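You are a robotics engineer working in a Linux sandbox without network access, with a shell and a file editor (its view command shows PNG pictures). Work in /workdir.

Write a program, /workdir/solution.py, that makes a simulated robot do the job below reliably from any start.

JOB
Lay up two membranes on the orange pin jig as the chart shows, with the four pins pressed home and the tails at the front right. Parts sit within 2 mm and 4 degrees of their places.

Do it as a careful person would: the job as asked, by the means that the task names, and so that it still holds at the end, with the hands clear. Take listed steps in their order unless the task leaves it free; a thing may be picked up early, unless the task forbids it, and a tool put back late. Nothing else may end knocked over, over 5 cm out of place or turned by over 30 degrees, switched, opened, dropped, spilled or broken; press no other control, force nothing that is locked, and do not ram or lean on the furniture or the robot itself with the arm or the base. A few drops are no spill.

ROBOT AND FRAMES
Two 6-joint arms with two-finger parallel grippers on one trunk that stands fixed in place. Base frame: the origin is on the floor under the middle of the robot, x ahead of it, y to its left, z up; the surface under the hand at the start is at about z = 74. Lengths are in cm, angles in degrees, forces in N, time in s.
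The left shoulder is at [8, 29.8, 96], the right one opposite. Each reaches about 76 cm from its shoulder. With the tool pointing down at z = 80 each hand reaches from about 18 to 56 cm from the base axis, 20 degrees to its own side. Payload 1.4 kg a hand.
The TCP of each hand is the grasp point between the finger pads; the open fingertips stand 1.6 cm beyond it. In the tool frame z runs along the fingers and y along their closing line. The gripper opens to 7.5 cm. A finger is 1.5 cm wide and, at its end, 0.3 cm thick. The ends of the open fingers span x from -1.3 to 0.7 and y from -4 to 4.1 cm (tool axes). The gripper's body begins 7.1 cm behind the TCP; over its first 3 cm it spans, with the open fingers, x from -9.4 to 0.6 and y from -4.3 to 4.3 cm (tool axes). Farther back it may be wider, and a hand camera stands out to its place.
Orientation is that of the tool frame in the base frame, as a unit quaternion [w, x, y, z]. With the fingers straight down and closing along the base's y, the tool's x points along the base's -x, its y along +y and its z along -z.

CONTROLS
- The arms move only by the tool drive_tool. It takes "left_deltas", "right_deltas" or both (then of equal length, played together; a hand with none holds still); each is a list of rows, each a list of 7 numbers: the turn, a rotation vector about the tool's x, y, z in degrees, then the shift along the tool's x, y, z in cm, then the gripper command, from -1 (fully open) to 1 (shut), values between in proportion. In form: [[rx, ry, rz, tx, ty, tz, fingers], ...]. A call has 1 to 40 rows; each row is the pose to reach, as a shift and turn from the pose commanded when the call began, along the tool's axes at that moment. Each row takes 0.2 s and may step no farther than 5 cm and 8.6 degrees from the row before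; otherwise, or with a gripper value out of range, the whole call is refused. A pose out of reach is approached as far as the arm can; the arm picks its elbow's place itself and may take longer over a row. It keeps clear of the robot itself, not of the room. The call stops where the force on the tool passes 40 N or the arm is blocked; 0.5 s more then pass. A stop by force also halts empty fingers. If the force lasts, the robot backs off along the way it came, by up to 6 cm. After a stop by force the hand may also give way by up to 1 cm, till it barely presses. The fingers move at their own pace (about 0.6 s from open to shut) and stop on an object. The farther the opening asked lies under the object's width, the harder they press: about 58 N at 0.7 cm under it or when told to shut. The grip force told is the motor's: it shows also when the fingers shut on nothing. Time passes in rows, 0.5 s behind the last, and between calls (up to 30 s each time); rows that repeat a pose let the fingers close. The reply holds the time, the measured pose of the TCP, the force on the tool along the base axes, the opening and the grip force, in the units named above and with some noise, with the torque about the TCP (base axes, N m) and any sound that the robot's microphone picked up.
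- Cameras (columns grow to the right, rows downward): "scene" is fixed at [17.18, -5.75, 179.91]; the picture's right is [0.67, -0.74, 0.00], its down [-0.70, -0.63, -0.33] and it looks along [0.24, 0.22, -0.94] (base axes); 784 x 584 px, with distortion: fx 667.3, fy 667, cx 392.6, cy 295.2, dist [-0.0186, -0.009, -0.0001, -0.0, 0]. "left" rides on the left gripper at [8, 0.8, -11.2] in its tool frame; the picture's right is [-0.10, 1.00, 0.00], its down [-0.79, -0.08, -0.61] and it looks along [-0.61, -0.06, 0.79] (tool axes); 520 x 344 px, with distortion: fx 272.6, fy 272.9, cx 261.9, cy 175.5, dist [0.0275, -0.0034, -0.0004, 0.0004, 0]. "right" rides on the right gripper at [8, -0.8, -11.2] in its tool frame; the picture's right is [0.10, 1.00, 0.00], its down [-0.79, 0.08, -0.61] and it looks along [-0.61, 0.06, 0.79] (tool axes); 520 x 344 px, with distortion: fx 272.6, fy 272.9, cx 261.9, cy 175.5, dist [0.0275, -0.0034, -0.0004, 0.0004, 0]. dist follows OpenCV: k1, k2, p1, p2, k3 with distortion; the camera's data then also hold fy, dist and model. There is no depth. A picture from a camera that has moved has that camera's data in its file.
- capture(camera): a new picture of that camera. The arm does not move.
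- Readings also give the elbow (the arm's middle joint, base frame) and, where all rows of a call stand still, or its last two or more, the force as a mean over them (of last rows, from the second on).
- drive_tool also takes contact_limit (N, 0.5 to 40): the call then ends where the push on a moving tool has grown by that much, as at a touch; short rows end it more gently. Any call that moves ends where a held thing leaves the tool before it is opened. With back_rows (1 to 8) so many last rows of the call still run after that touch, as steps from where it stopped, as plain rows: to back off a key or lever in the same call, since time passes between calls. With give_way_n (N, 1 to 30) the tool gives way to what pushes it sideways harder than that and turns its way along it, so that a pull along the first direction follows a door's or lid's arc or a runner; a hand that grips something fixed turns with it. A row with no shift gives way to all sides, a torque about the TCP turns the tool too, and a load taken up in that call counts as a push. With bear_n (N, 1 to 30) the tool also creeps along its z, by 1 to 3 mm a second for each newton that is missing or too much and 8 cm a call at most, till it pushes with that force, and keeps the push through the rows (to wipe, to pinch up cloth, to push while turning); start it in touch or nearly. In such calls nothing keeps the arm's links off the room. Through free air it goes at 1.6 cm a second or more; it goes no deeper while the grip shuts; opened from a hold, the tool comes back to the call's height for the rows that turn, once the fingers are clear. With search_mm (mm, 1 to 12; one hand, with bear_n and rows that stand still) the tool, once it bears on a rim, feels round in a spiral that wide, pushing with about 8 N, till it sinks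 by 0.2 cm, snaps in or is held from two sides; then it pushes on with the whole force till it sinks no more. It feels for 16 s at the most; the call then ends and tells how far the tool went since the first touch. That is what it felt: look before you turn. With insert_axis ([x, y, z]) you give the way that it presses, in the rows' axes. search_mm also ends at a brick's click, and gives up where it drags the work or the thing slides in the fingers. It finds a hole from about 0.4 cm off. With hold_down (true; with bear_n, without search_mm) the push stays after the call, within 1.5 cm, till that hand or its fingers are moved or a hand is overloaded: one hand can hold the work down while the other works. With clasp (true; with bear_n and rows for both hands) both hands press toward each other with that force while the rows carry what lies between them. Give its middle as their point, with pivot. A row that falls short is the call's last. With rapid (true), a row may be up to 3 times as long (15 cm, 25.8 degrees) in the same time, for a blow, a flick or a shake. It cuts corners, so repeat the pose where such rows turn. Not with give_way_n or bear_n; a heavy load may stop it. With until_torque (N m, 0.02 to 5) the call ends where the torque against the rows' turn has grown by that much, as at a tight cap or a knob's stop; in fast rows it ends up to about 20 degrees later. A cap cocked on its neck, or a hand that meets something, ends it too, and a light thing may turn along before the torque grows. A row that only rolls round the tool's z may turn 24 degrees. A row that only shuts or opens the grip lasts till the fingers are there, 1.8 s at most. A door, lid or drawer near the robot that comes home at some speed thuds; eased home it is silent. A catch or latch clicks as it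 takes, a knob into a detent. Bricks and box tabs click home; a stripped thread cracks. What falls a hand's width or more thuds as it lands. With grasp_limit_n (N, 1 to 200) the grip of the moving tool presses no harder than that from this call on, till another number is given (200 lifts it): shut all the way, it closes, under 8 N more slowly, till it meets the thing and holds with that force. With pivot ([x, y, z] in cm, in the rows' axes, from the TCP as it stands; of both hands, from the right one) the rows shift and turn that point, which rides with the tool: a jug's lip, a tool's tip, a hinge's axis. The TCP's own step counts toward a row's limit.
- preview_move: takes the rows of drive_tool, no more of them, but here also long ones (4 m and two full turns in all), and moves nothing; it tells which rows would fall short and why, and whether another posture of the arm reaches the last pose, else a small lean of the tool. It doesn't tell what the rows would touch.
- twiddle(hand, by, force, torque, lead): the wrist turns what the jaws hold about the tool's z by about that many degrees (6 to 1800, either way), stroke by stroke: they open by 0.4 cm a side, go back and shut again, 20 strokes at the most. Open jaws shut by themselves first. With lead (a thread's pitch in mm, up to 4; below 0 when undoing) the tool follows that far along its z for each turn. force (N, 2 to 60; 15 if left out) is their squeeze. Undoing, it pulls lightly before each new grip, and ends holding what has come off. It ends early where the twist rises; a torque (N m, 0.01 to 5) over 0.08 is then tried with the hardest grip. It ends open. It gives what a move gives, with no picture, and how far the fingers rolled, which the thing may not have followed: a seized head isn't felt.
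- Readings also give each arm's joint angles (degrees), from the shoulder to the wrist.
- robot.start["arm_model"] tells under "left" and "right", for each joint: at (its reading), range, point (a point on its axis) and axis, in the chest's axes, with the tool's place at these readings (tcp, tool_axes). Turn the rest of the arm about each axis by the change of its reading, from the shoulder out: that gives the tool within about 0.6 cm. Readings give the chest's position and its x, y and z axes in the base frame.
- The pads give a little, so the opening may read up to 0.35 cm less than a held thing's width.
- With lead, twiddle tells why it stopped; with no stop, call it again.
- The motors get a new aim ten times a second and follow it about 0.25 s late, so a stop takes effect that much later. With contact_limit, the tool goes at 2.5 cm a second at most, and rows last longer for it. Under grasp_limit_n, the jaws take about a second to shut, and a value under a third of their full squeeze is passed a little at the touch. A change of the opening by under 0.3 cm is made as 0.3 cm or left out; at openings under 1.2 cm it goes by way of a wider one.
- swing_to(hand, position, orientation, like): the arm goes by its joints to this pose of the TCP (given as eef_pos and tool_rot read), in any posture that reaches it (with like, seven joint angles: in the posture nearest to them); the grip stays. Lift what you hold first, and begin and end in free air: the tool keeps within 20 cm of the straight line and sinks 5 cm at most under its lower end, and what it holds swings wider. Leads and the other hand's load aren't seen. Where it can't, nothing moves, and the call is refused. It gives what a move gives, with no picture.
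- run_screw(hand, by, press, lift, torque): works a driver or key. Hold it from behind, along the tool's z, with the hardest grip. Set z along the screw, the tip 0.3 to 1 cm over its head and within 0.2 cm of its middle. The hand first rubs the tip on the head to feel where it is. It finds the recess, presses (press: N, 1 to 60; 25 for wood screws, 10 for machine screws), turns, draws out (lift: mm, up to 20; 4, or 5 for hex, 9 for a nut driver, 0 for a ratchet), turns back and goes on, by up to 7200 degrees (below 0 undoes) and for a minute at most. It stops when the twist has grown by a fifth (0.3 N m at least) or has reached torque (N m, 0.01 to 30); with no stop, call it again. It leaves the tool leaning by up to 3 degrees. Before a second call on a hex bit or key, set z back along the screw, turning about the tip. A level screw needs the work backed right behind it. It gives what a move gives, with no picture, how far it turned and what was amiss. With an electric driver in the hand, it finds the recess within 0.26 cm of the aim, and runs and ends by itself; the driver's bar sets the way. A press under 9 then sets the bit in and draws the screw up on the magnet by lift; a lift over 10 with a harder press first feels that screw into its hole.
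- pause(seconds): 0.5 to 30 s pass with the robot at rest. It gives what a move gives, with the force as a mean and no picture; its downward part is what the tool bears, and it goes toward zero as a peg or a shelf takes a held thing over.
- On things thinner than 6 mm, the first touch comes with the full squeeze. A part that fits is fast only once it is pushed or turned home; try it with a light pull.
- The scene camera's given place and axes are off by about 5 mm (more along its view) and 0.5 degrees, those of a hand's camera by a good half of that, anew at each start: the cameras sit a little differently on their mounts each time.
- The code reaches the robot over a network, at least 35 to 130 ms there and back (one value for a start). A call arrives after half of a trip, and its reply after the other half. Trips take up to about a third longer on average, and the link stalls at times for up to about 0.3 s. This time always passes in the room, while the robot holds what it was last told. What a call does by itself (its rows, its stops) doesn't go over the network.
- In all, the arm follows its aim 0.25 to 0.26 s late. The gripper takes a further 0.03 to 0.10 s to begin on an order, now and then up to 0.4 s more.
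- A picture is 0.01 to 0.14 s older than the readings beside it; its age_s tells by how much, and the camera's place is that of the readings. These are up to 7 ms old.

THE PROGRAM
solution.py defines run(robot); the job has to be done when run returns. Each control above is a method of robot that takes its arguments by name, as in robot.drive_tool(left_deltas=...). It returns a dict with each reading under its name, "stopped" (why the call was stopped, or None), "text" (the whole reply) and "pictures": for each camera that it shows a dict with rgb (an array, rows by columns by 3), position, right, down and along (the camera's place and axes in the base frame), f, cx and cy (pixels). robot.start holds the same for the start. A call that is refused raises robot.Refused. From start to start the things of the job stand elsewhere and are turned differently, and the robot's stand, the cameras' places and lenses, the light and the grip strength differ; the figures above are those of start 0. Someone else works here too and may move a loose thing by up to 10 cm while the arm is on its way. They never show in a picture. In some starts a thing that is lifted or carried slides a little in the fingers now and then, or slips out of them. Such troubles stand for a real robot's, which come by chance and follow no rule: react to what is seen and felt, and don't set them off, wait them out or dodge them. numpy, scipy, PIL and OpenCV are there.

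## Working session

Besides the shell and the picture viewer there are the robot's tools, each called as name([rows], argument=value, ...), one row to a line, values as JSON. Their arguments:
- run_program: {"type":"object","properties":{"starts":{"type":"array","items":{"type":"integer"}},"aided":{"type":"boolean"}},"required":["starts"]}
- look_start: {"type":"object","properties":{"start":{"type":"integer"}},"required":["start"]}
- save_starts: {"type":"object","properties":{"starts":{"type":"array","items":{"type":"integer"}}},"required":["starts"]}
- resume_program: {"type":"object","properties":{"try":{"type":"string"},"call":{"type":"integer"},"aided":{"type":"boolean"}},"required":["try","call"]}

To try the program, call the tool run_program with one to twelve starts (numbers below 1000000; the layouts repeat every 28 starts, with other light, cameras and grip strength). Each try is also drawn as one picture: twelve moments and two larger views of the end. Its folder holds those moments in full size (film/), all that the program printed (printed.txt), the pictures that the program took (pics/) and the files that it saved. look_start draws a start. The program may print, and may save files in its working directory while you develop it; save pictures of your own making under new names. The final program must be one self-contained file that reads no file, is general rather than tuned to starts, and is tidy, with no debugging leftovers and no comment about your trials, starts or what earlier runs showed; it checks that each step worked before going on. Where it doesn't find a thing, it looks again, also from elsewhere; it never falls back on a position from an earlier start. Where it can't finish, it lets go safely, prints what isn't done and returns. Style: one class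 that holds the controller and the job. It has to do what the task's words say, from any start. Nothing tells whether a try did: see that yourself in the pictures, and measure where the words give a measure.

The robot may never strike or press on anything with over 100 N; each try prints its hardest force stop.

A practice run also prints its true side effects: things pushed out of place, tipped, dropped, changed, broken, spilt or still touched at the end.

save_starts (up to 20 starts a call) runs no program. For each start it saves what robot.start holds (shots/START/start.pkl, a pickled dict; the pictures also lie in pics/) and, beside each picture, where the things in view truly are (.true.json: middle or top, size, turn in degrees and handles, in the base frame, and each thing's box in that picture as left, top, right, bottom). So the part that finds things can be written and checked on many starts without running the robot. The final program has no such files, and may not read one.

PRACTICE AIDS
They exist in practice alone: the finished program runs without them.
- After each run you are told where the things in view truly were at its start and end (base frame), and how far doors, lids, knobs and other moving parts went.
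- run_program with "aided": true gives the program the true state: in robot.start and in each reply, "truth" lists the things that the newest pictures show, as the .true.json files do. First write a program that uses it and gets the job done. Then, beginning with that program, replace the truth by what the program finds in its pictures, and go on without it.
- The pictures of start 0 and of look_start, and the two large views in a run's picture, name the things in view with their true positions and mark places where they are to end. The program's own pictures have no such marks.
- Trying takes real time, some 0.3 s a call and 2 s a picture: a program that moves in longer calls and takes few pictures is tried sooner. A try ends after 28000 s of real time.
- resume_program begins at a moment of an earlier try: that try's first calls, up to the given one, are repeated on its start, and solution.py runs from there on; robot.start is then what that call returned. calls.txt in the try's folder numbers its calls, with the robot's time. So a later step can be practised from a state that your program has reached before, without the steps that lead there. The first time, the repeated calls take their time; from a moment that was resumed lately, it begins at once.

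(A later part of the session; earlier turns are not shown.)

```bash
cd /workdir && ls && wc -l p1_vision.py p2_arm.py p3_job.py devwrap.py && cat p1_vision.py
```

```text
__pycache__
base.py
bench.py
core.py
dev.py
devwrap.py
exp1.py
kin.py
mk.sh
mont.py
old
p1_vision.py
p2_arm.py
p3_job.py
pics
rep.py
runs
shots
show.py
solution.py
start0
sum.py
t1.py
t10.py
t11.py
t12.py
t13.py
t14.py
t15.py
t16.py
t2.py
t3.py
t4.py
t5.py
t6.py
t7.py
t8.py
t9.py
vis0.py
vis1.py
  392 p1_vision.py
   66 p2_arm.py
  562 p3_job.py
   29 devwrap.py
 1049 total
"""Lay up two keypad membranes on the pin jig.

Lengths are in cm and angles in degrees.  Poses are 4 x 4 matrices.  A part's own frame lies in
its top face: x along it toward the tails, y toward the pin holes, z up.
"""
import itertools
from types import SimpleNamespace

import cv2
import numpy as np
from numpy.linalg import inv, norm
from scipy import fft
from scipy.spatial.transform import Rotation

TABLE_Z = 74.0
PLATE_Z = 75.2                          # top of the jig and of the pin block
REST_Z = 76.05                          # a film on its rest
HALVES = ((-1.2, -4.2), (-1.2, 4.2))    # middles of the two lay-ups on the jig
HOLES = ((-7.9, 1.3), (7.9, 1.3))       # pin holes of a film
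SOCKETS = (-5.1, -1.7, 1.7, 5.1)        # pin places along the block
LAYERS = ("green", "white", "clear")
PIN_LENGTH, PIN_RADIUS, PIN_DEPTH = 3.0, 0.4, 1.0
GRIP_WIDTHS = {"pin": 0.8, "jig": 5.3, **dict.fromkeys(LAYERS, 5.6)}
OPEN = 7.5
FINGER = np.array([(0.5, 0.87, -1.6), (0.5, 0.25, 1.6), (0.5, 0, 1.6), (-0.72, 0, 1.6), (-3.19, 0, -1.8)])


# ---------------------------------------------------------------- poses

def pose(rotation=None, position=(0, 0, 0)):
    matrix = np.eye(4)
    if rotation is not None:
        matrix[:3, :3] = rotation
    matrix[:3, 3] = position
    return matrix


def shift(x=0.0, y=0.0, z=0.0):
    return pose(None, (x, y, z))


def turn(x=0.0, y=0.0, z=0.0):
    """The pose turned by this rotation vector."""
    return pose(cv2.Rodrigues(np.radians([x, y, z]))[0])


def level(x, y, z, yaw):
    return shift(x, y, z) @ turn(z=yaw)


def rotation_vector(matrix):
    return Rotation.from_matrix(matrix[:3, :3]).as_rotvec(degrees=True)


def yaw_of(matrix):
    return float(np.degrees(np.arctan2(matrix[1, 0], matrix[0, 0])))


def tilt_of(matrix):
    return float(np.degrees(np.arccos(np.clip(matrix[2, 2], -1, 1))))


def wrap(angle):
    return (angle + 180) % 360 - 180


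def apply(matrix, points):
    return np.asarray(points, float) @ matrix[:3, :3].T + matrix[:3, 3]


def upright(matrix):
    """The nearest proper rotation."""
    left, _, right = np.linalg.svd(matrix)
    return left @ right


# ---------------------------------------------------------------- edge models of the parts
# A model is a table of edge points: x, y, z, the level normal toward the brighter side, and a group.

OUTLINE, DOTS, MARKS, LAID = 0, 1, 2, 3


def circle_edges(x, y, radius, bright, group, count=6):
    angle = (np.arange(count) + 0.5) * 2 * np.pi / count
    out = np.c_[np.cos(angle), np.sin(angle)]
    return np.c_[[x, y] + radius * out, np.zeros(count), -out if bright else out, np.full(count, group)]


def line_edges(start, end, group, step=0.6):
    """An edge that has its brighter side on the left."""
    start, end = np.array(start, float), np.array(end, float)
    length = norm(end - start)
    count = max(2, round(length / step))
    along = (end - start) / length
    points = start + np.outer((np.arange(count) + 0.5) / count, end - start)
    return np.c_[points, np.tile([0, -along[1], along[0], group], (count, 1))]


def box_edges(x0, x1, y0, y1, bright, group, step=0.6):
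    corners = [(x0, y0), (x1, y0), (x1, y1), (x0, y1)][::1 if bright else -1]
    return np.vstack([line_edges(corners[i - 1], corners[i], group, step) for i in range(4)])


def dot_edges(x, y, radius, bright):
    return np.vstack([circle_edges(x + 1.9 * i, y + 1.7 * j, radius, bright, DOTS)
                      for i in range(-3, 4) for j in (-1, 0, 1)])


def film_model(kind):
    sides = [((-8.7, -2.8), (8.3, -2.8)), ((8.7, 2.8), (-8.7, 2.8)), ((-9, 2.5), (-9, -2.5))]
    if kind == "white":
        sides += [((9, -2.3), (9, 2.5))]
    else:
        sides += [((9, -0.4), (9, 2.5)), ((9.2, -2.4), (12.7, -2.4)), ((12.7, -0.6), (9.2, -0.6)),
                  ((12.8, -2.3), (12.8, -0.7))]
    parts = [line_edges(a, b, OUTLINE) for a, b in sides]
    parts += [dot_edges(0, 0, 0.4, False) if kind == "white" else dot_edges(0, 0, 0.27, True)]
    parts += [circle_edges(x, y, 0.6, False, MARKS, 16) for x, y in HOLES]
    return np.vstack(parts)


def jig_model():
    parts = [line_edges((-12.5, -8.8), (12.5, -8.8), OUTLINE), line_edges((12.5, 8.8), (-12.5, 8.8), OUTLINE)]
    for low, high in ((-8.4, -4.4), (-1.3, 4.0), (7.1, 8.4)):
        parts += [line_edges((13, low), (13, high), OUTLINE, 0.4), line_edges((-13, high), (-13, low), OUTLINE, 0.4)]
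    for x, y in HALVES:
        parts += [dot_edges(x, y, 0.23, False)]
        for x0, x1, y0, y1 in ((9.6, 12, -2.5, -0.5), (-10.1, -9.3, 0.6, 1.8), (-10.1, -9.3, -2.2, -1),
                               (-4.6, -3.4, -3.8, -3.1)):
            parts += [box_edges(x + x0, x + x1, y + y0, y + y1, False, MARKS, 0.35)]
    return np.vstack(parts)


def block_models(eye):
    """The block as seen from `eye`: by its top edges, and by its silhouette."""
    top = MODELS["block"]
    rims = np.vstack([circle_edges(x, 0, 0.45, False, MARKS, 16) for x in SOCKETS])
    toward = [((eye[:2] - edges[:, :2]) * edges[:, 3:5]).sum(1) / norm(eye[:2] - edges[:, :2], axis=1)
              for edges in (top, rims)]
    facing, rims = toward[0] < 0, rims[toward[1] > 0.3]
    foot = top[facing] + (0, 0, TABLE_Z - PLATE_Z, 0, 0, 0)
    return np.vstack([top, rims]), np.vstack([top[~facing], foot, rims])


def laid_edges(kind, frame):
    """The outline and dots of a film that lies at `frame` on the jig."""
    model = MODELS[kind][(MODELS[kind][:, 5] != MARKS) & (MODELS[kind][:, 0] < 9.1)]
    return np.c_[apply(frame, model[:, :3]), model[:, 3:5] @ frame[:2, :2].T, np.full(len(model), LAID)]


MODELS = {"jig": jig_model(), "block": box_edges(-7, 7, -2, 2, True, OUTLINE, 0.35),
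          **{kind: film_model(kind) for kind in LAYERS}}


# ---------------------------------------------------------------- pictures

BRIGHTNESS = np.float32([0.2, 0.7, 0.1])


def make_view(picture):
    """A picture with its lens, its camera's pose as read, and its colour gradients."""
    rgb = np.asarray(picture["rgb"])[..., :3].astype(np.float32)
    smooth = cv2.GaussianBlur(rgb, (0, 0), 0.7)
    grey = smooth @ BRIGHTNESS
    scale = 1 / (8 * (cv2.GaussianBlur(grey, (0, 0), 3)[..., None] + 25))
    axes = np.array([picture["right"], picture["down"], picture["along"]], float).T
    dist = np.zeros(5) if picture.get("dist") is None else np.array(picture["dist"], float)
    return SimpleNamespace(
        rgb=rgb, grey=grey, pose=pose(upright(axes), picture["position"]), dist=dist,
        focal=np.array([picture["f"], picture.get("fy", picture["f"])]),
        centre=np.array([picture["cx"], picture["cy"]]), hidden=np.zeros(grey.shape, np.uint8),
        gradients=(cv2.Sobel(smooth, -1, 1, 0) * scale, cv2.Sobel(smooth, -1, 0, 1) * scale))


def project(view, points):
    """Pixels of points that are given in the camera's frame."""
    depth = np.maximum(points[..., 2], 0.1)
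    x, y = np.clip(points[..., 0] / depth, -1.8, 1.8), np.clip(points[..., 1] / depth, -1.8, 1.8)
    k1, k2, p1, p2, _ = view.dist
    r2 = x * x + y * y
    gain = 1 + r2 * (k1 + k2 * r2)
    bent = np.stack([x * gain + 2 * p1 * x * y + p2 * (r2 + 2 * x * x),
                     y * gain + 2 * p2 * x * y + p1 * (r2 + 2 * y * y)], -1)
    return bent * view.focal + view.centre


def rays(view, pixels):
    """Directions in the camera's frame, with z = 1."""
    lens = np.array([[view.focal[0], 0, view.centre[0]], [0, view.focal[1], view.centre[1]], [0, 0, 1]])
    flat = cv2.undistortPoints(np.asarray(pixels, float).reshape(-1, 1, 2), lens, view.dist)[:, 0]
    return np.c_[flat, np.ones(len(flat))]


def sample(image, pixels):
    pixels = np.asarray(pixels, np.float32)
    grid = pixels if pixels.ndim == 3 else pixels[None]
    values = cv2.remap(image, grid[..., 0], grid[..., 1], cv2.INTER_LINEAR, borderMode=cv2.BORDER_REPLICATE)
    return values if pixels.ndim == 3 else values[0]


def in_sight(view, pixels, margin=2):
    rows, columns = view.grey.shape
    inside = ((pixels >= margin) & (pixels <= (columns - 1 - margin, rows - 1 - margin))).all(-1)
    return inside & (sample(view.hidden, pixels) == 0)


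def hide(view, frame, points, margin=3):
    """Mark the outline of these points (of a frame given in the camera's) as hidden."""
    hull = cv2.convexHull(np.round(project(view, apply(frame, points))).astype(np.int32))
    cv2.fillConvexPoly(view.hidden, hull, 255)
    cv2.polylines(view.hidden, [hull], True, 255, 2 * margin + 1)


def hide_fingers(view, tool, width):
    for side in (-1, 1):
        for piece in (((0.5, 0, 1.6), (0.5, 0.25, 1.6), (-0.6, 0, 1.6), (0.5, 0.85, -1.6), (-9.4, 0, -7.1)),
                      ((0.5, 0, -1.6), (0.5, 0.85, -1.6), (0.5, 2.4, -5), (0.5, 2.7, -6.3), (0.5, 2.4, -9),
                       (-9.4, 0, -7.1))):
            hide(view, tool, [(x, side * (width / 2 + y), z) for x, y, z in piece])
    hide(view, tool, [(0.5, y, z) for y in (-4.5, 4.5) for z in (-6.3, -9.5)])


def plane_pixels(view, plane, half, density):
    """Pixels of a square grid in a plane (given in the camera's frame)."""
    xs, ys = (np.arange(-round(h * density), round(h * density) + 1) / density for h in half)
    x, y = np.meshgrid(xs, ys)
    return project(view, apply(plane, np.dstack([x, y, 0 * x])))


def colours_at(view, frame, points):
    """The colours at those of the points that can be seen."""
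    pixels = project(view, apply(frame, points))
    return sample(view.rgb, pixels)[in_sight(view, pixels)] + 5


def edge_matches(view, points, across, reach, signed):
    """For each edge point: its pixel, its normal, and how far along that the picture's edge lies."""
    pixels = project(view, points)
    steps = project(view, points + 0.05 * across[0]) - pixels
    tangent = project(view, points + 0.05 * across[1]) - pixels
    normal = tangent[:, ::-1] * (1, -1) / (norm(tangent, axis=1)[:, None] + 1e-9)
    per_cm = (steps * normal).sum(1) / 0.05
    normal *= np.sign(per_cm)[:, None]
    span = np.maximum(reach * abs(per_cm), 2.0)
    places = np.linspace(-1, 1, 25)
    line = pixels[:, None] + (span[:, None] * places)[..., None] * normal[:, None]
    right, down = (sample(gradient, line) for gradient in view.gradients)
    change = right * normal[:, :1, None] + down * normal[:, 1:, None]
    rise = np.sqrt((change ** 2).mean(-1)) * np.where(signed[:, None], np.sign(change @ BRIGHTNESS), 1)
    middle, steepest = rise[:, 1:-1], np.sqrt((right ** 2 + down ** 2).mean(-1))[:, 1:-1]
    peak = (middle >= rise[:, :-2]) & (middle > rise[:, 2:]) & (middle > 0.7 * steepest)
    merit = peak * np.sqrt(np.maximum(middle, 0)) * np.exp(-places[1:-1] ** 2)
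    best, rows = merit.argmax(1), np.arange(len(points))
    before, at, after = rise[rows, best], rise[rows, best + 1], rise[rows, best + 2]
    fine = (after - before) / np.maximum(2 * (2 * at - before - after), 1e-9)
    offset = (places[best + 1] + np.clip(fine, -0.5, 0.5) * (places[1] - places[0])) * span
    strength = np.where(peak[rows, best], at, 0)
    return pixels, normal, offset, strength, span


def track(view, frame, model, doubt=(1.5, 1.5, 5, 1, 1, 0.5), signed=True):
    """Fit a model's pose (in the camera's frame) to the edges near it.

    `doubt` tells how far the given pose may be off: three turns, then three shifts.  Unless
    `signed`, either side of an outline or dot may be the brighter one."""
    points, outward, groups = model[:, :3], np.c_[model[:, 3:5], np.zeros(len(model))], model[:, 5]
    sideways = np.cross([0, 0, 1], outward)
    stiffness = np.diag(1 / np.r_[np.radians(doubt[:3]), doubt[3:]] ** 2)
    signed = (groups == MARKS) | (signed & (groups != LAID))
    moved = np.zeros(6)
    for reach in (0.6, 0.4, 0.25, 0.15, 0.15):
        across = (outward @ frame[:3, :3].T, sideways @ frame[:3, :3].T)
        pixels, normal, offset, strength, span = edge_matches(view, apply(frame, points), across, reach, signed)
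        seen = in_sight(view, pixels)
        found = seen & (strength > 0.008)
        if found.sum() < 10:
            return None
        inside = apply(frame, points[found])
        pull = normal[found] * view.focal / inside[:, 2:]
        slope = np.c_[pull, -(pull * inside[:, :2]).sum(1) / inside[:, 2]] @ frame[:3, :3]
        jacobian = np.c_[np.cross(points[found], slope), slope]
        trust = np.clip(strength[found] / 0.03, 0, 1) / 0.5 ** 2
        step, weight = np.zeros(6), trust
        for softness in (0.8, 0.4, 0.25, 0.18):
            miss = offset[found] - jacobian @ step
            weight = trust / (1 + (miss / (softness * span[found])) ** 2) ** 2
            information = jacobian.T @ (weight[:, None] * jacobian)
            step = np.linalg.solve(information + stiffness, jacobian.T @ (weight * offset[found]) - stiffness @ moved)
        moved += step
        frame = frame @ pose(cv2.Rodrigues(step[:3])[0], step[3:])
    hit = found & (abs(offset) < 1.0)
    share = [hit[groups == group].sum() / max(1, seen[groups == group].sum()) for group in (OUTLINE, DOTS, MARKS, LAID)]
    worth = np.where(groups == MARKS, 2, 1)
    return SimpleNamespace(frame=frame, hit=hit, seen=seen, share=share, fit=hit.sum() / seen.sum(), shown=seen.mean(),
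                           score=float(worth @ (2.3 * hit - 1.3 * seen)))


def search(view, planes, kind, model, radius, yaws, count=8, density=4):
    """The best few rough poses of a part in these planes, within `radius` (x, y) of their origins."""
    half = np.array(radius, float) + norm(model[:, :2], axis=1).max() + 1
    middle = np.round(half * density).astype(int)
    shape = [fft.next_fast_len(2 * n + 1) for n in middle[::-1]]
    low = middle - np.round(np.array(radius) * density).astype(int)
    window = (slice(low[1], 2 * middle[1] - low[1] + 1), slice(low[0], 2 * middle[0] - low[0] + 1))
    waves = np.add.outer(fft.fftfreq(shape[0]) ** 2, fft.fftfreq(shape[1]) ** 2)
    blur = np.exp(-2 * (np.pi * 0.7) ** 2 * waves).astype(np.float32) / len(model)
    templates = []
    for spin in np.exp(1j * np.radians(yaws)):
        places = (model[:, 0] + 1j * model[:, 1]) * spin * density
        template = np.zeros(shape, np.complex64)
        np.add.at(template, (np.round(places.imag).astype(int), np.round(places.real).astype(int)),
                  (model[:, 3] + 1j * model[:, 4]) * spin)
        templates.append(blur * np.conj(fft.fft2(template)))
    results = []
    for plane in planes:
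        pixels = plane_pixels(view, plane, middle / density, 2 * density)
        grey = cv2.GaussianBlur(np.log(sample(view.grey, pixels) + 25), (0, 0), 1.2)[::2, ::2]
        field = (cv2.Sobel(grey, -1, 1, 0) + 1j * cv2.Sobel(grey, -1, 0, 1)) / 8
        field *= in_sight(view, pixels[::2, ::2]) / (abs(field) + 0.03)
        spectrum = fft.fft2(field.astype(np.complex64), shape)
        scores = np.array([fft.ifft2(spectrum * template).real[window] for template in templates])
        for _ in range(2 * count):
            index, row, column = np.unravel_index(scores.argmax(), scores.shape)
            frame = plane @ level(*((low + (column, row) - middle) / density), 0, yaws[index])
            alike, gap = abs(wrap(np.array(yaws) - yaws[index])) < 15, density
            if kind_fits(view, frame, kind):
                results.append((float(scores[index, row, column]), frame))
            else:
                alike, gap = slice(None), 3 * density
            scores[alike, max(0, row - gap):row + gap + 1, max(0, column - gap):column + gap + 1] = -1
    return [frame for _, frame in sorted(results, key=lambda result: -result[0])[:count + len(planes) // 3]]


def kind_fits(view, frame, kind):
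    """Whether the colour of a fitted part is that of its kind; glare may whiten much of it."""
    if kind == "block":
        points = [(x, y, 0) for x in np.linspace(-6.4, 6.4, 9) for y in (-1.5, 1.5)]
    elif kind == "jig":
        points = [(x, y, 0) for x in np.linspace(-12, 12, 13) for y in (-8.3, 0, 8)]
    else:
        points = [(x, y, 0) for x in np.arange(-6.65, 7, 1.9) for y in (-2.45, -0.85, 0.85, 2.45)]
    red, green, blue = colours_at(view, frame, points).T
    if len(red) < 4:
        return False
    if kind == "jig":
        return np.percentile(red / np.maximum(green, blue), 70) > 1.25
    if kind == "block":
        return np.median(green / red) < 1.3 and np.median(red / blue) < 1.35 and np.median(green) > 80
    return (np.percentile(green / red, 70) > 1.4) == (kind == "green")


def find(view, kind, near, radius, yaws, model=None, spread=0):
    """The best fit of a part within `radius` of a pose (base frame), or None.

    With a `spread`, planes that are tilted by so many degrees, and higher and lower ones, are tried too."""
    model = MODELS[kind] if model is None else model
    expected = inv(view.pose) @ near
    planes = [expected @ shift(z=1.4 * up) @ turn(spread * x, spread * y)
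              for x, y, up in itertools.product((0, -1, 1) if spread else (0,), repeat=3)]
    lean, height = (spread, 1.5) if spread else (1.5, 0.6)
    doubt, fits = (lean, lean, 8, 2, 2, height), []
    for frame in search(view, planes, kind, model, radius, yaws) + [expected]:
        for edges in block_models(inv(frame)[:3, 3]) if kind == "block" else [model]:
            fit = track(view, frame, edges, doubt)
            fit = track(view, fit.frame, edges, doubt) if fit and fit.fit > 0.3 else None
            if fit and kind_fits(view, fit.frame, kind):
                moved = inv(expected) @ fit.frame
                fit.score -= (tilt_of(moved) / lean) ** 2 + (moved[2, 3] / height) ** 2 + 4 * min(norm(moved[:2, 3]), 3)
                fits += [fit] if tilt_of(moved) < 8 + 2 * spread else []
    return max(fits, key=lambda fit: fit.score, default=None)


def find_fingers(view, width):
    """The tool's pose in the camera's frame, as the open fingers' outlines show it; or None."""
    tips, edges = apply(view.tool, (0, 0, 1.6)), []
    for side in (-1, 1):
        corners = apply(view.tool, FINGER * (1, side, 1) + (0, side * width / 2, 0))
        for start, end, count in zip(corners, corners[1:], (12, 3, 6, 10)):
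            along = end[:2] / end[2] - start[:2] / start[2]
            across = np.r_[side * along[::-1] * (1, -1) / norm(along), OUTLINE]
            points = start - tips + np.outer((np.arange(count) + 0.5) / count, end - start)
            edges.append(np.c_[points, np.tile(across, (count, 1))])
    fits = [track(view, shift(*tips) @ shift(x, y), np.vstack(edges), (0.3, 0.3, 0.5, 0.5, 0.5, 0.6), signed=False)
            for x in (0, -0.35, 0.35) for y in (0, -0.25, 0.25)]
    fit = max(filter(None, fits), key=lambda fit: fit.score, default=None)
    return shift(*(fit.frame[:3, 3] - tips)) @ view.tool if fit and fit.fit > 0.7 else None


def footprint(kind, margin=0.0):
    """The corners of a part."""
    low, high = MODELS[kind][:, :2].min(0) - margin, MODELS[kind][:, :2].max(0) + margin
    return np.array([(x, y, 0) for x in (low[0], high[0]) for y in (low[1], high[1])])
```

```bash
cd /workdir && cat p2_arm.py && cat devwrap.py && cat mk.sh
```

```text
# ---------------------------------------------------------------- the arms

DOWN = turn(y=180)      # fingers straight down, the camera toward -x


def arm_geometry(model, chest):
    """Link lengths and joint ranges of one arm, from its model."""
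    used = [0, 1, 3, 4, 5, 6]
    base, shoulder, elbow, wrist, _, roll = np.array(model["point"], float)[used]
    axes, reading = np.array(model["axis"], float)[used], np.array(model["at"], float)[used]
    tool = pose(upright(np.array(model["tool_axes"], float).T), model["tcp"])
    side = np.array(model["point"], float)[5]
    centre = roll + axes[5] * ((side - roll) @ axes[5])
    upper, fore = elbow - shoulder, wrist - elbow
    bend = np.degrees(np.arccos(upper @ fore / norm(upper) / norm(fore)))
    return SimpleNamespace(
        base=np.r_[base[:2], shoulder[2]] + chest, sign=np.sign(axes[0][2]), shoulder=norm((shoulder - base)[:2]),
        upper=norm(upper), fore=norm(fore), kink=reading[2] - bend, drop=norm(centre - wrist),
        centre=apply(inv(tool), centre), ranges=np.array(model["range"], float)[used])


def wrist_pose(heading, pitch, sideways, roll):
    return turn(z=heading) @ turn(y=-pitch) @ turn(x=sideways) @ DOWN @ turn(z=roll)


def wrist_angles(arm, tool):
    """The angles that `wrist_pose` takes for this tool pose."""
    centre = apply(tool, arm.centre) - arm.base
    heading = np.degrees(np.arctan2(centre[1], centre[0]))
    local = turn(z=-heading) @ tool
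    pitch, sideways = np.degrees([np.arctan2(local[0, 2], -local[2, 2]), np.arcsin(np.clip(local[1, 2], -1, 1))])
    return np.array([heading, pitch, sideways, yaw_of(wrist_pose(0, pitch, sideways, 0).T @ local)])


def joints_for(arm, tool):
    """Joint angles for a tool pose, and the slack to the nearest limit: degrees, or 3.5 a cm of reach."""
    centre = apply(tool, arm.centre) - arm.base
    heading, pitch, sideways, roll = wrist_angles(arm, tool)
    pitch = np.radians(pitch)
    out = norm(centre[:2]) - arm.shoulder - arm.drop * np.sin(pitch)
    up = centre[2] + arm.drop * np.cos(pitch)
    cosine = (out ** 2 + up ** 2 - arm.upper ** 2 - arm.fore ** 2) / (2 * arm.upper * arm.fore)
    bend = np.arccos(np.clip(cosine, -1, 1))
    lean = np.degrees(np.arctan2(out, up) - np.arctan2(arm.fore * np.sin(bend), arm.upper + arm.fore * np.cos(bend)))
    elbow = np.degrees(bend) + arm.kink
    angles = np.array([arm.sign * heading, lean, elbow, 180 - lean - elbow - np.degrees(pitch),
                       90 - arm.sign * sideways, arm.sign * roll])
    stretch = 3.5 * (arm.upper + arm.fore - 0.2 - np.hypot(out, up))
    return angles, min(stretch, (angles - arm.ranges[:, 0]).min(), (arm.ranges[:, 1] - angles).min())


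def grip_pose(x, z, heading, pitch=0.0, roll=0.0):
    """A tool pose whose fingertips stand at (x, 0, z) of a part.

    The camera looks along `heading`; a positive `pitch` points the fingers that way too, and
    `roll` leans the tool about the part's x."""
    return shift(x, 0, z) @ turn(x=roll) @ turn(z=heading) @ turn(y=-pitch) @ DOWN @ shift(z=-1.6)


def hand_points(width):
    """The outermost points of a hand: fingertips, finger slides and camera."""
    half = width / 2
    return np.array([(x, side * y, z) for side in (-1, 1) for x, y, z in (
        (0, half + 0.3, 1.6), (0.5, half + 2.7, -6.3), (-9.4, max(half + 2.7, 4.3), -7.1), (10.4, 2.5, -10.5))])


# ---- development wrapper
import sys, pickle, time
np.set_printoptions(precision=2, suppress=True, linewidth=200)
class Logged:
    def __init__(s,robot): s.robot=robot; s.start=robot.start; s.Refused=robot.Refused; s.log=[('start',{},robot.start)]; s.notes=[]
    def __getattr__(s,name):
        f=getattr(s.robot,name)
        def call(**k):
            r=f(**k); s.log.append((name,k,r))
            x=[l[:170] for l in r['text'].split('\n') if not l.startswith(('left_','right_','chest','t:','left j','right j','taken','stops so far','head pan'))]
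            if x: print('   #',len(s.log)-1,name,x)
            return r
        return call
def _note(self,*a):
    print(len(self.robot.log)-1,*a,flush=True)
    self.robot.notes.append((len(self.robot.log)-1,a[0],[(h.error.copy(),h.load and (h.load.kind,h.load.frame.copy())) for h in self.hands],[(p.kind,p.frame.copy()) for p in getattr(self,'parts',[])],[list(x) for x in getattr(self,'stacks',[])],[getattr(h,'mount',None) for h in self.hands]))
MembraneJob.note=_note
def run(robot):
    out=sys.stdout; sys.stdout=open('out.txt','w'); R=Logged(robot); t=time.process_time()
    try:
        MembraneJob(R).run(); R.capture(camera='scene')
    finally:
        print('cpu %.0f'%(time.process_time()-t)); sys.stdout.flush()
        for n,k,r in R.log:
            for p in r.get('pictures',{}).values(): p['rgb']=cv2.imencode('.png',np.ascontiguousarray(p['rgb']))[1]
        pickle.dump((R.log,R.notes),open('log2.pkl','wb'))
        out.write(''.join(l for l in open('out.txt') if l.startswith(('Not ','Done','The '))))
cd /workdir; cat p1_vision.py p2_arm.py > core.py; cat p1_vision.py p2_arm.py p3_job.py devwrap.py > solution.py; python3 -c "import solution"
```

```bash
cd /workdir && sed -n 1,420p p3_job.py
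```

```text
# ---------------------------------------------------------------- the job

TRAVEL_Z = 83.5                         # the TCP's height between places
BODY_X, BODY_Z = 16.7, 86.0             # the hands keep ahead of the trunk, or above it
FILM_SQUEEZE, FULL_SQUEEZE, PIN_PUSH = 10, 200, 28
FILM_GAP, PIN_GAP = 7.0, 2.6            # openings of the fingers round a film and a pin
TRIES = 12
LEANS = sorted((abs(roll) / 3 + 2 * abs(pitch), roll, pitch)        # of a film over its pins: cost, roll, pitch
               for roll in (0, 5, -5, 10, -10, 15, -15) for pitch in (0, 3, -3))


class MembraneJob:
    """Drives both arms by what their cameras see, sets the pins and lays up the films."""

    def __init__(self, robot):
        self.robot, self.state = robot, robot.start
        chest = np.array(robot.start["chest position"], float)
        self.hands = [SimpleNamespace(name=name, side=side, arm=arm_geometry(robot.start["arm_model"][name], chest),
                                      error=np.eye(4), gauged=False, parked=False, width=OPEN, load=None, mounts=[])
                      for name, side in (("left", 1), ("right", -1))]
        for hand in self.hands:
            hand.mount = inv(make_view(robot.start["pictures"][hand.name]).pose) @ self.reading(hand)
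            self.see(hand, robot.start)
        self.parts = []
        self.wall = 42.0                # the table is taken to be free of tall things up to this x
        self.sockets = list(SOCKETS)    # places in the block that may still hold a pin
        self.bushes = [(half, hole) for half in (1, 0) for hole in (0, 1)]      # still without a pin
        self.stacks = [[], []]          # the poses of the films on each half, in the jig's frame

    # ------------------------------------------------------------ moving

    def reading(self, hand):
        w, x, y, z = self.state[hand.name + "_tool_rot"]
        return pose(Rotation.from_quat([x, y, z, w]).as_matrix(), self.state[hand.name + "_eef_pos"])

    def opening(self, hand):
        return self.state[hand.name + "_width"]

    def tool(self, hand):
        """Where the tool is: its reading, less the error that the camera has shown."""
        read = self.reading(hand)
        return pose(hand.error[:3, :3] @ read[:3, :3], read[:3, 3] + hand.error[:3, 3])

    @staticmethod
    def aim(hand, goal):
        """The reading at which the tool is at `goal`."""
        return pose(hand.error[:3, :3].T @ goal[:3, :3], goal[:3, 3] - hand.error[:3, 3])

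    def slack(self, hand, goal, width):
        """Positive where the arm can take this pose, clear of the trunk; in degrees, roughly."""
        aim = self.aim(hand, goal)
        points = apply(aim, hand_points(width))
        gap = np.maximum(points[:, 0] - BODY_X, np.minimum(points[:, 2] - BODY_Z, points[:, 0] - 11)).min()
        return min(joints_for(hand.arm, aim)[1], 10 * gap)

    def strain(self, hand, goals, width):
        """The cost of working at these poses: none with room to spare, endless beyond the arm's limits."""
        slack = min(self.slack(hand, goal, width) for goal in goals)
        points = apply(goals[0], hand_points(width))
        clear = (points[:, 0] < self.wall + 0.35 * (points[:, 2] - TABLE_Z)) | (points[:, 2] < TABLE_Z + 5)
        aside = self.known("jig") and abs(goals[0][1, 3] - self.known("jig")[0].frame[1, 3]) > 24
        return max(0, 13 - slack) ** 2 / 25 if slack > 1 and (aside or clear.all()) else np.inf

    def within_reach(self, hand, goal, spare=1):
        """The pose itself, or else the nearest one at its height that the arm can take."""
        out = goal[:2, 3] - hand.arm.base[:2]
        for step in sorted(np.arange(-30, 12, 0.75), key=abs):
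            moved = shift(*(step * out / norm(out))) @ goal
            if self.slack(hand, moved, hand.width) > spare:
                return moved
        return goal

    def drive(self, hand, goal=None, width=None, step=3.5, wait=0, **options):
        """Move in a straight line, turning the way that the wrist allows; `wait` rows stand still."""
        hand.width = hand.width if width is None else width
        hand.parked = False
        start = self.reading(hand)
        end = start if goal is None else self.aim(hand, goal)
        first, last = wrist_angles(hand.arm, start), wrist_angles(hand.arm, end)
        swing = abs(last - first) @ (0, 1, 1, 0) + abs((last - first) @ (1, 0, 0, -1))
        count = max(1, int(np.ceil(max(norm(end[:3, 3] - start[:3, 3]) / step, swing / 7))))
        rows = []
        for share in np.arange(1, count + 1)[:22] / count:
            between = pose(wrist_pose(*(first + share * (last - first)))[:3, :3],
                           start[:3, 3] + share * (end[:3, 3] - start[:3, 3]))
            move = inv(start) @ between
            rows.append([*rotation_vector(move).tolist(), *move[:3, 3].tolist(), 1 - 2 * hand.width / OPEN])
        self.state = self.robot.drive_tool(**{hand.name + "_deltas": rows + rows[-1:] * wait}, **options)
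        if hand.load and not self.holds(hand, hand.load.kind):
            self.note("slipped", hand.load.kind, self.opening(hand), self.tool(hand)[:3, 3])
            self.lose(hand)
        elif count > len(rows) and not self.state["stopped"] and "out of reach" not in self.state["text"]:
            self.drive(hand, goal, step=step, wait=wait, **options)

    def holds(self, hand, kind):
        """Whether a part of this kind is between the shut fingers."""
        return -0.5 < self.opening(hand) - GRIP_WIDTHS[kind] < 0.7

    def lose(self, hand):
        """Note that the load now lies somewhere under the hand."""
        last = self.tool(hand) @ hand.load.frame
        if hand.load.kind in LAYERS:
            self.add(hand.load.kind, level(*last[:2, 3], PLATE_Z, yaw_of(last)), loose=True)
        hand.load = None

    def travel(self, hand, goal, width=None):
        """Go to a pose above everything that lies on the table, and in front of the chart."""
        for other in self.hands:
            if other is not hand and not other.parked and goal[1, 3] * hand.side < 40:
                self.park(other)
        start, load = self.tool(hand), hand.load
        ends = [shift(z=max(0.0, TRAVEL_Z - end[2, 3])) @ end for end in (start, goal)]
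        if norm(goal[:2, 3] - start[:2, 3]) > 12 or norm(rotation_vector(inv(start) @ goal)) > 25:
            ends[1:1] = [shift(x=min(0.0, self.wall - 12 - end[0, 3])) @ end for end in ends]
        for count, point in enumerate(ends + [goal]):
            point = self.within_reach(hand, point)
            move = inv(self.tool(hand)) @ point
            if hand.load is load and (norm(move[:3, 3]) > 1 or norm(rotation_vector(move)) > 3):
                self.drive(hand, point, width if count else None)
        if width is not None and abs(self.opening(hand) - width) > 0.3:
            self.drive(hand, width=width, wait=1)

    def rise(self, hand, height):
        self.drive(hand, shift(z=height) @ self.tool(hand), step=1.0)

    def let_go(self, hand, width):
        hand.load = None
        self.drive(hand, width=width, wait=2)
        self.rise(hand, 3)

    def park(self, hand):
        if not hand.parked:
            self.travel(hand, shift(25, 45 * hand.side, 98) @ DOWN)
            hand.parked = True

    # ------------------------------------------------------------ looking

    def see(self, hand, reply=None):
        """A picture of a hand's camera.  The first few with open fingers show how it sits on its mount."""
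        view = make_view((reply or self.robot.capture(camera=hand.name))["pictures"][hand.name])
        view.tool = hand.mount
        if len(hand.mounts) < 5 and not hand.load and self.opening(hand) > FILM_GAP - 0.2:
            mount = find_fingers(view, self.opening(hand))
            if mount is not None:
                hand.mounts.append(mount[:3, 3])
                view.tool = hand.mount = pose(mount[:3, :3], np.median(hand.mounts, axis=0))
                self.note("mount", hand.name, mount[:3, 3])
        view.pose = self.tool(hand) @ inv(view.tool)
        hide_fingers(view, view.tool, self.opening(hand))
        return view

    def add(self, kind, frame, loose=False):
        self.parts.append(SimpleNamespace(kind=kind, frame=frame, loose=loose))
        return self.parts[-1]

    def forget(self, part):
        self.parts = [other for other in self.parts if other is not part]

    def known(self, kind):
        return [part for part in self.parts if part.kind == kind]

    def lacking(self, kind):
        """How many parts of this kind the job still needs and has not found."""
        if kind in LAYERS:
            return sum(len(stack) <= LAYERS.index(kind) for stack in self.stacks) - len(self.known(kind))
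        return 1 - len(self.known(kind))

    def survey(self, view, middle, radius, spread=0):
        """Note the parts in a picture that have not been found yet."""
        for part in self.parts:
            hide(view, inv(view.pose) @ part.frame, footprint(part.kind))
        for kind in ("jig", "white", "green", "clear", "block"):
            height = REST_Z if kind in LAYERS else PLATE_Z
            while self.lacking(kind) > 0:
                fit = find(view, kind, level(*middle, height, 0), radius, np.arange(-180, 180, 4.0), spread=spread)
                self.note("survey", kind, fit and (round(fit.fit, 2), round(fit.shown, 2), (view.pose @ fit.frame)[:3, 3], yaw_of(view.pose @ fit.frame)))
                if not fit or fit.fit < (0.8 if kind == "block" else 0.62) or fit.shown < 0.5:
                    break
                frame = view.pose @ fit.frame
                self.add(kind, level(*frame[:2, 3], height, yaw_of(frame)))
                hide(view, fit.frame, footprint(kind))

    def look_around(self, kinds):
        """Look with the scene camera, then with the hands, till the parts of these kinds are found."""
        for hand in self.hands:
            self.park(hand)
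        self.survey(make_view(self.robot.capture(camera="scene")["pictures"]["scene"]), (46, 10), (30, 60))
        for x, y, side in [(x, y, side) for y in (8, 38) for side in (1, -1) for x in (26, 38)]:
            if all(self.lacking(kind) <= 0 for kind in kinds):
                return
            hand = self.hands[side < 0]
            self.travel(hand, shift(x, side * y, 98) @ DOWN, OPEN)
            self.survey(self.see(hand), (x + 10, side * y), (22, 28), 4)
        lost = [kind for kind in kinds if self.lacking(kind) > 0]
        if lost:
            raise RuntimeError("could not find: " + ", ".join(lost))

    def part(self, kind):
        if not self.known(kind):
            self.look_around([kind])
        return self.known(kind)[0]

    def model_of(self, part):
        """The edges of a part; on the jig, those of the laid films take the place of what they cover."""
        model = MODELS[part.kind]
        for (x, y), stack in zip(HALVES, self.stacks if part.kind == "jig" else ()):
            if stack:
                covered = (abs(model[:, 1] - y) < 3.0) & (model[:, 0] - x > -9.1) & (model[:, 5] != OUTLINE)
                top = min(len(stack), 2) - 1
                model = np.vstack([model[~covered], laid_edges(LAYERS[top], stack[top])])
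        return model

    def measure(self, hand, part, view=None):
        """Find a part with a hand's camera.  The tilt and height of the jig or block show the arm's error."""
        view = view or self.see(hand)
        yaws = np.arange(-44, 45, 4.0)
        if part.kind != "block" and not any(self.stacks):
            yaws = np.r_[yaws, yaws + 180]
        fit = None
        for spread in (0, 5, 10) if part.loose else (0, 5):
            if not fit or fit.fit < 0.85:
                found = find(view, part.kind, part.frame, (12, 12), yaws, self.model_of(part), spread)
                fit = max(filter(None, (fit, found)), key=lambda fit: fit.score, default=None)
        if not fit or fit.fit < 0.55 or fit.hit.sum() < 30:
            self.note("measure failed", hand.name, part.kind, fit and (fit.fit, fit.hit.sum()))
            return False
        seen, tcp = view.pose @ fit.frame, self.tool(hand)[:3, 3]
        found = level(*seen[:2, 3], PLATE_Z, yaw_of(seen))
        if part.kind in LAYERS:
            correction = np.eye(4)
        elif not hand.gauged and norm(found[:2, 3] - part.frame[:2, 3]) < 5 and abs(yaw_of(inv(found) @ part.frame)) < 9:
            correction = part.frame @ inv(seen)
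        else:
            correction = shift(*tcp) @ pose((found @ inv(seen))[:3, :3]) @ shift(*-tcp)
            correction[2, 3] += PLATE_Z - (correction @ seen)[2, 3]
        self.note("measure", hand.name, part.kind, "fit %.2f n %d" % (fit.fit, fit.hit.sum()), np.array(fit.share), "tilt %.1f" % tilt_of(seen), "d", apply(correction, tcp) - tcp, "moved", (inv(part.frame) @ correction @ seen)[:3, 3], "%.1f" % yaw_of(inv(part.frame) @ correction @ seen))
        hand.error = pose(correction[:3, :3] @ hand.error[:3, :3], hand.error[:3, 3] + apply(correction, tcp) - tcp)
        hand.gauged, part.frame = True, correction @ seen
        view.pose = self.tool(hand) @ inv(view.tool)
        if part.kind == "jig":
            self.wall = max(self.wall, apply(part.frame, footprint("jig"))[:, 0].max() + 2)
        return True

    def look_at(self, hand, part):
        """Measure a part from a good height, empty-handed; forget it if it is not there."""
        out = part.frame[:2, 3] - hand.arm.base[:2]
        above = level(*part.frame[:3, 3], np.degrees(np.arctan2(out[1], out[0]))) @ shift(-2)
        for aside, height in ((0, 12), (35, 15), (-35, 15)):
            self.travel(hand, self.within_reach(hand, above @ grip_pose(0, height, aside, 10), 14), OPEN)
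            if self.measure(hand, part):
                return True
        self.forget(part)
        return False

    def approach(self, hand, part, grip, width):
        """Lower the open hand to `grip` (a pose in the part's frame), or onto what the part lies on.

        Gives up where the part is not where the grip was planned for."""
        planned, gap = part.frame, np.inf
        self.travel(hand, shift(z=7) @ part.frame @ grip, width)
        for count, height in enumerate((2.2, 0, 0, 0, 0)):
            if not self.measure(hand, part):
                self.look_at(hand, part)
                return False
            moved, goal = inv(planned) @ part.frame, part.frame @ grip
            if norm(moved[:2, 3]) > 2.5 or norm(rotation_vector(moved)) > 9 or self.slack(hand, goal, width) < -1:
                return False
            miss, last_gap = inv(goal) @ self.tool(hand), gap
            gap = (self.tool(hand) - goal)[2, 3]
            aside = norm((self.tool(hand) - goal)[:2, 3])
            blocked = count > 2 and gap > max(0.25, last_gap - 0.15)
            if (abs(gap) < 0.2 and aside < 0.2 and norm(rotation_vector(miss)) < 1.5) or blocked or count == 4:
                break
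            self.drive(hand, shift(z=height) @ goal, step=1.5, wait=1)
        self.note("approached", count, "%.2f %.2f" % (gap, aside), rotation_vector(miss), blocked, self.state[hand.name + "_force"])
        return aside < 0.5

    # ------------------------------------------------------------ pins

    def bush(self, half, hole):
        return self.part("jig").frame @ shift(*HALVES[half]) @ shift(*HOLES[hole])

    def pin_heading(self, hand, place, pitch, in_row=False):
        """The cost of the best way to face an upright pin at `place`, and its heading there."""
        out = place[:2, 3] - hand.arm.base[:2]
        radial = np.degrees(np.arctan2(out[1], out[0])) - yaw_of(place)
        choices = []
        for aside in range(-105, 106, 15):
            goals = [place @ grip_pose(0, height, radial + aside, pitch) for height in (0.5, 3.5)]
            lengthwise = in_row * abs(np.cos(np.radians(radial + aside)))
            choices.append((abs(aside) / 90 + lengthwise + self.strain(hand, goals, PIN_GAP), radial + aside))
        return min(choices)

    def plan_pin(self, half, hole):
        plans = []
        for hand, pitch in itertools.product(self.hands, (0, 10, 20, 28, 35)):
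            cost = self.pin_heading(hand, self.bush(half, hole), pitch)[0] + abs(pitch - 10) / 10
            for socket in self.sockets if np.isfinite(cost) else ():
                extra, heading = self.pin_heading(hand, self.part("block").frame @ shift(socket), pitch, True)
                plans.append(SimpleNamespace(cost=cost + extra - 0.5 * (not hand.parked), hand=hand, pitch=pitch,
                                             socket=socket, heading=heading))
        return min((plan for plan in plans if np.isfinite(plan.cost)), key=lambda plan: plan.cost, default=None)

    def take_pin(self, plan):
        hand, block = plan.hand, self.part("block")
        if not self.approach(hand, block, shift(plan.socket) @ grip_pose(0, 0.5, plan.heading, plan.pitch), PIN_GAP):
            return False
        self.drive(hand, width=0, wait=3, grasp_limit_n=FULL_SQUEEZE)
        self.sockets.remove(plan.socket)
        if not self.holds(hand, "pin"):
            self.let_go(hand, PIN_GAP)
            return False
        self.measure(hand, block)
        foot = inv(self.tool(hand)) @ block.frame @ shift(plan.socket, 0, -PIN_DEPTH)
        self.note("pin", foot[:3, 3], foot[:3, 2], self.opening(hand))
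        upward = turn(y=np.degrees(np.arctan2(foot[0, 2], foot[2, 2])))
        hand.load = SimpleNamespace(kind="pin", frame=shift(foot[0, 3], 0, foot[2, 3]) @ upward)
        self.rise(hand, 2.5)
        return True

    def press_pin(self, hand, half, hole, pitch):
        """Feel the held pin into a bush and press it till it snaps home."""
        heading = self.pin_heading(hand, self.bush(half, hole), pitch)[1]
        jig, pin = self.part("jig"), hand.load
        spots = np.array(list(itertools.product(np.linspace(-0.5, 0.5, 21), repeat=2)))
        chances = 1 / (1 + (spots ** 2).sum(1) / 0.15 ** 2) ** 2

        def lower(spot, height, step):
            self.drive(hand, self.bush(half, hole) @ level(*spot, height, heading) @ inv(pin.frame), step=step, wait=1)

        def look():
            if hand.load and self.measure(hand, jig):
                return (inv(self.bush(half, hole)) @ self.tool(hand) @ pin.frame)[:3, 3]

        self.travel(hand, self.bush(half, hole) @ level(0, 0, 5, heading) @ inv(pin.frame))
        foot = look()
        for attempt in range(2 * TRIES):
            spot = spots[chances.argmax()]
            for height in (1.3, 0.5, 0.3, 0.25, 0.2, 0.2)[attempt > 0:]:
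                if foot is None or foot[2] < -0.15 or (0.08 < foot[2] < 0.5 and norm(foot[:2] - spot) < 0.1):
                    break
                lower(spot, height, 1.5)
                foot = look()
            self.note("over bush", spot, foot)
            for _ in range(2):
                if foot is not None and foot[2] > -0.15:
                    lower(spot, -0.35, 0.3)
                    foot = look()
                    self.note("pecked", foot, self.state[hand.name + "_force"])
            if foot is None:
                return False
            if foot[2] < -0.15 or attempt % 4 == 3:
                downward = self.tool(hand)[:3, :3].T @ (0, 0, -1)
                self.drive(hand, wait=9, bear_n=PIN_PUSH, search_mm=4, insert_axis=downward.tolist())
                snapped = "snap" in self.state["text"]
                foot = look()
                self.note("pressed", snapped, foot)
                if foot is None or snapped or foot[2] < 0.15 - PIN_DEPTH:
                    return snapped or foot is not None
            chances *= 1 - 0.9 * np.exp(-((spots - foot[:2]) ** 2).sum(1) / 0.13 ** 2)
            self.rise(hand, 1.2 - foot[2])
            foot = look()
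        return False

    def set_pin(self, half, hole):
        for _ in range(TRIES):
            plan = self.plan_pin(half, hole)
            if plan is None:
                raise RuntimeError("no pin can be brought to a bush")
            self.note("pin plan", half, hole, plan.hand.name, plan.pitch, plan.socket, round(plan.heading), round(plan.cost, 1))
            if self.take_pin(plan) and self.press_pin(plan.hand, half, hole, plan.pitch):
                self.let_go(plan.hand, PIN_GAP)
                self.bushes.remove((half, hole))
                return
            if plan.hand.load:
                raise RuntimeError("pin trouble")
        raise RuntimeError("a pin would not go in")

    # ------------------------------------------------------------ films

    def half(self, index):
        return self.part("jig").frame @ shift(*HALVES[index])

    def plan_lean(self, hand, place, grip):
        """The cost of the best lean of a film, held by `grip`, over a place, and that lean as a pose."""
        best = (np.inf, np.eye(4))
        for cost, roll, pitch in LEANS:
            lean = shift(y=HOLES[0][1]) @ turn(roll, pitch) @ shift(y=-HOLES[0][1])
            if cost < best[0] and abs((lean @ grip)[2, 1]) < 0.27:
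                cost += self.strain(hand, [place @ shift(z=height) @ lean @ grip for height in (1, 3)], FILM_GAP)
                best = min(best, (cost, lean), key=lambda entry: entry[0])
        return best

    def plan_film(self, hand, film, index):
        """The easiest grip with which a hand can take a film to a half of the jig."""
        best = SimpleNamespace(cost=np.inf, film=film, index=index)
        if max(norm(frame[:2, 3] - hand.arm.base[:2]) for frame in (film.frame, self.half(index))) > 70:
            return best
        grips = sorted((abs(x) / 3 + abs(pitch) / 10 + abs(roll) / (0.3 if film.loose else 2), x, heading, pitch, roll)
                       for x in (0, -2.5, 2.5, -5, 5) for heading in (0, 180)
                       for pitch in (0, 10, 20, 28, -10, -20) for roll in (0, 5, -5, 10, -10))
        for cost, x, heading, pitch, roll in grips:
            if cost >= best.cost:
                break
            grip = grip_pose(x, -0.5 if film.loose else abs(roll) / 60 - 0.85, heading, pitch, roll)
            cost += self.strain(hand, [shift(z=height) @ film.frame @ grip for height in (0, 2)], FILM_GAP)
            if cost < best.cost:
                cost += self.plan_lean(hand, self.half(index), grip)[0]
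            if cost < best.cost:
                best = SimpleNamespace(cost=cost, film=film, index=index, hand=hand, grip=grip)
                best.text = (x, heading, pitch, roll)  # dev
        return best

    def plan_layer(self, kind):
        """A plan for each film of this kind that is still to be laid, the easiest first."""
        halves = [index for index in (0, 1) if len(self.stacks[index]) == LAYERS.index(kind)]
        choices = [[min((self.plan_film(hand, film, index) for hand in self.hands), key=lambda plan: plan.cost)
                    for film, index in zip(self.known(kind), order)] for order in itertools.permutations(halves)]
```

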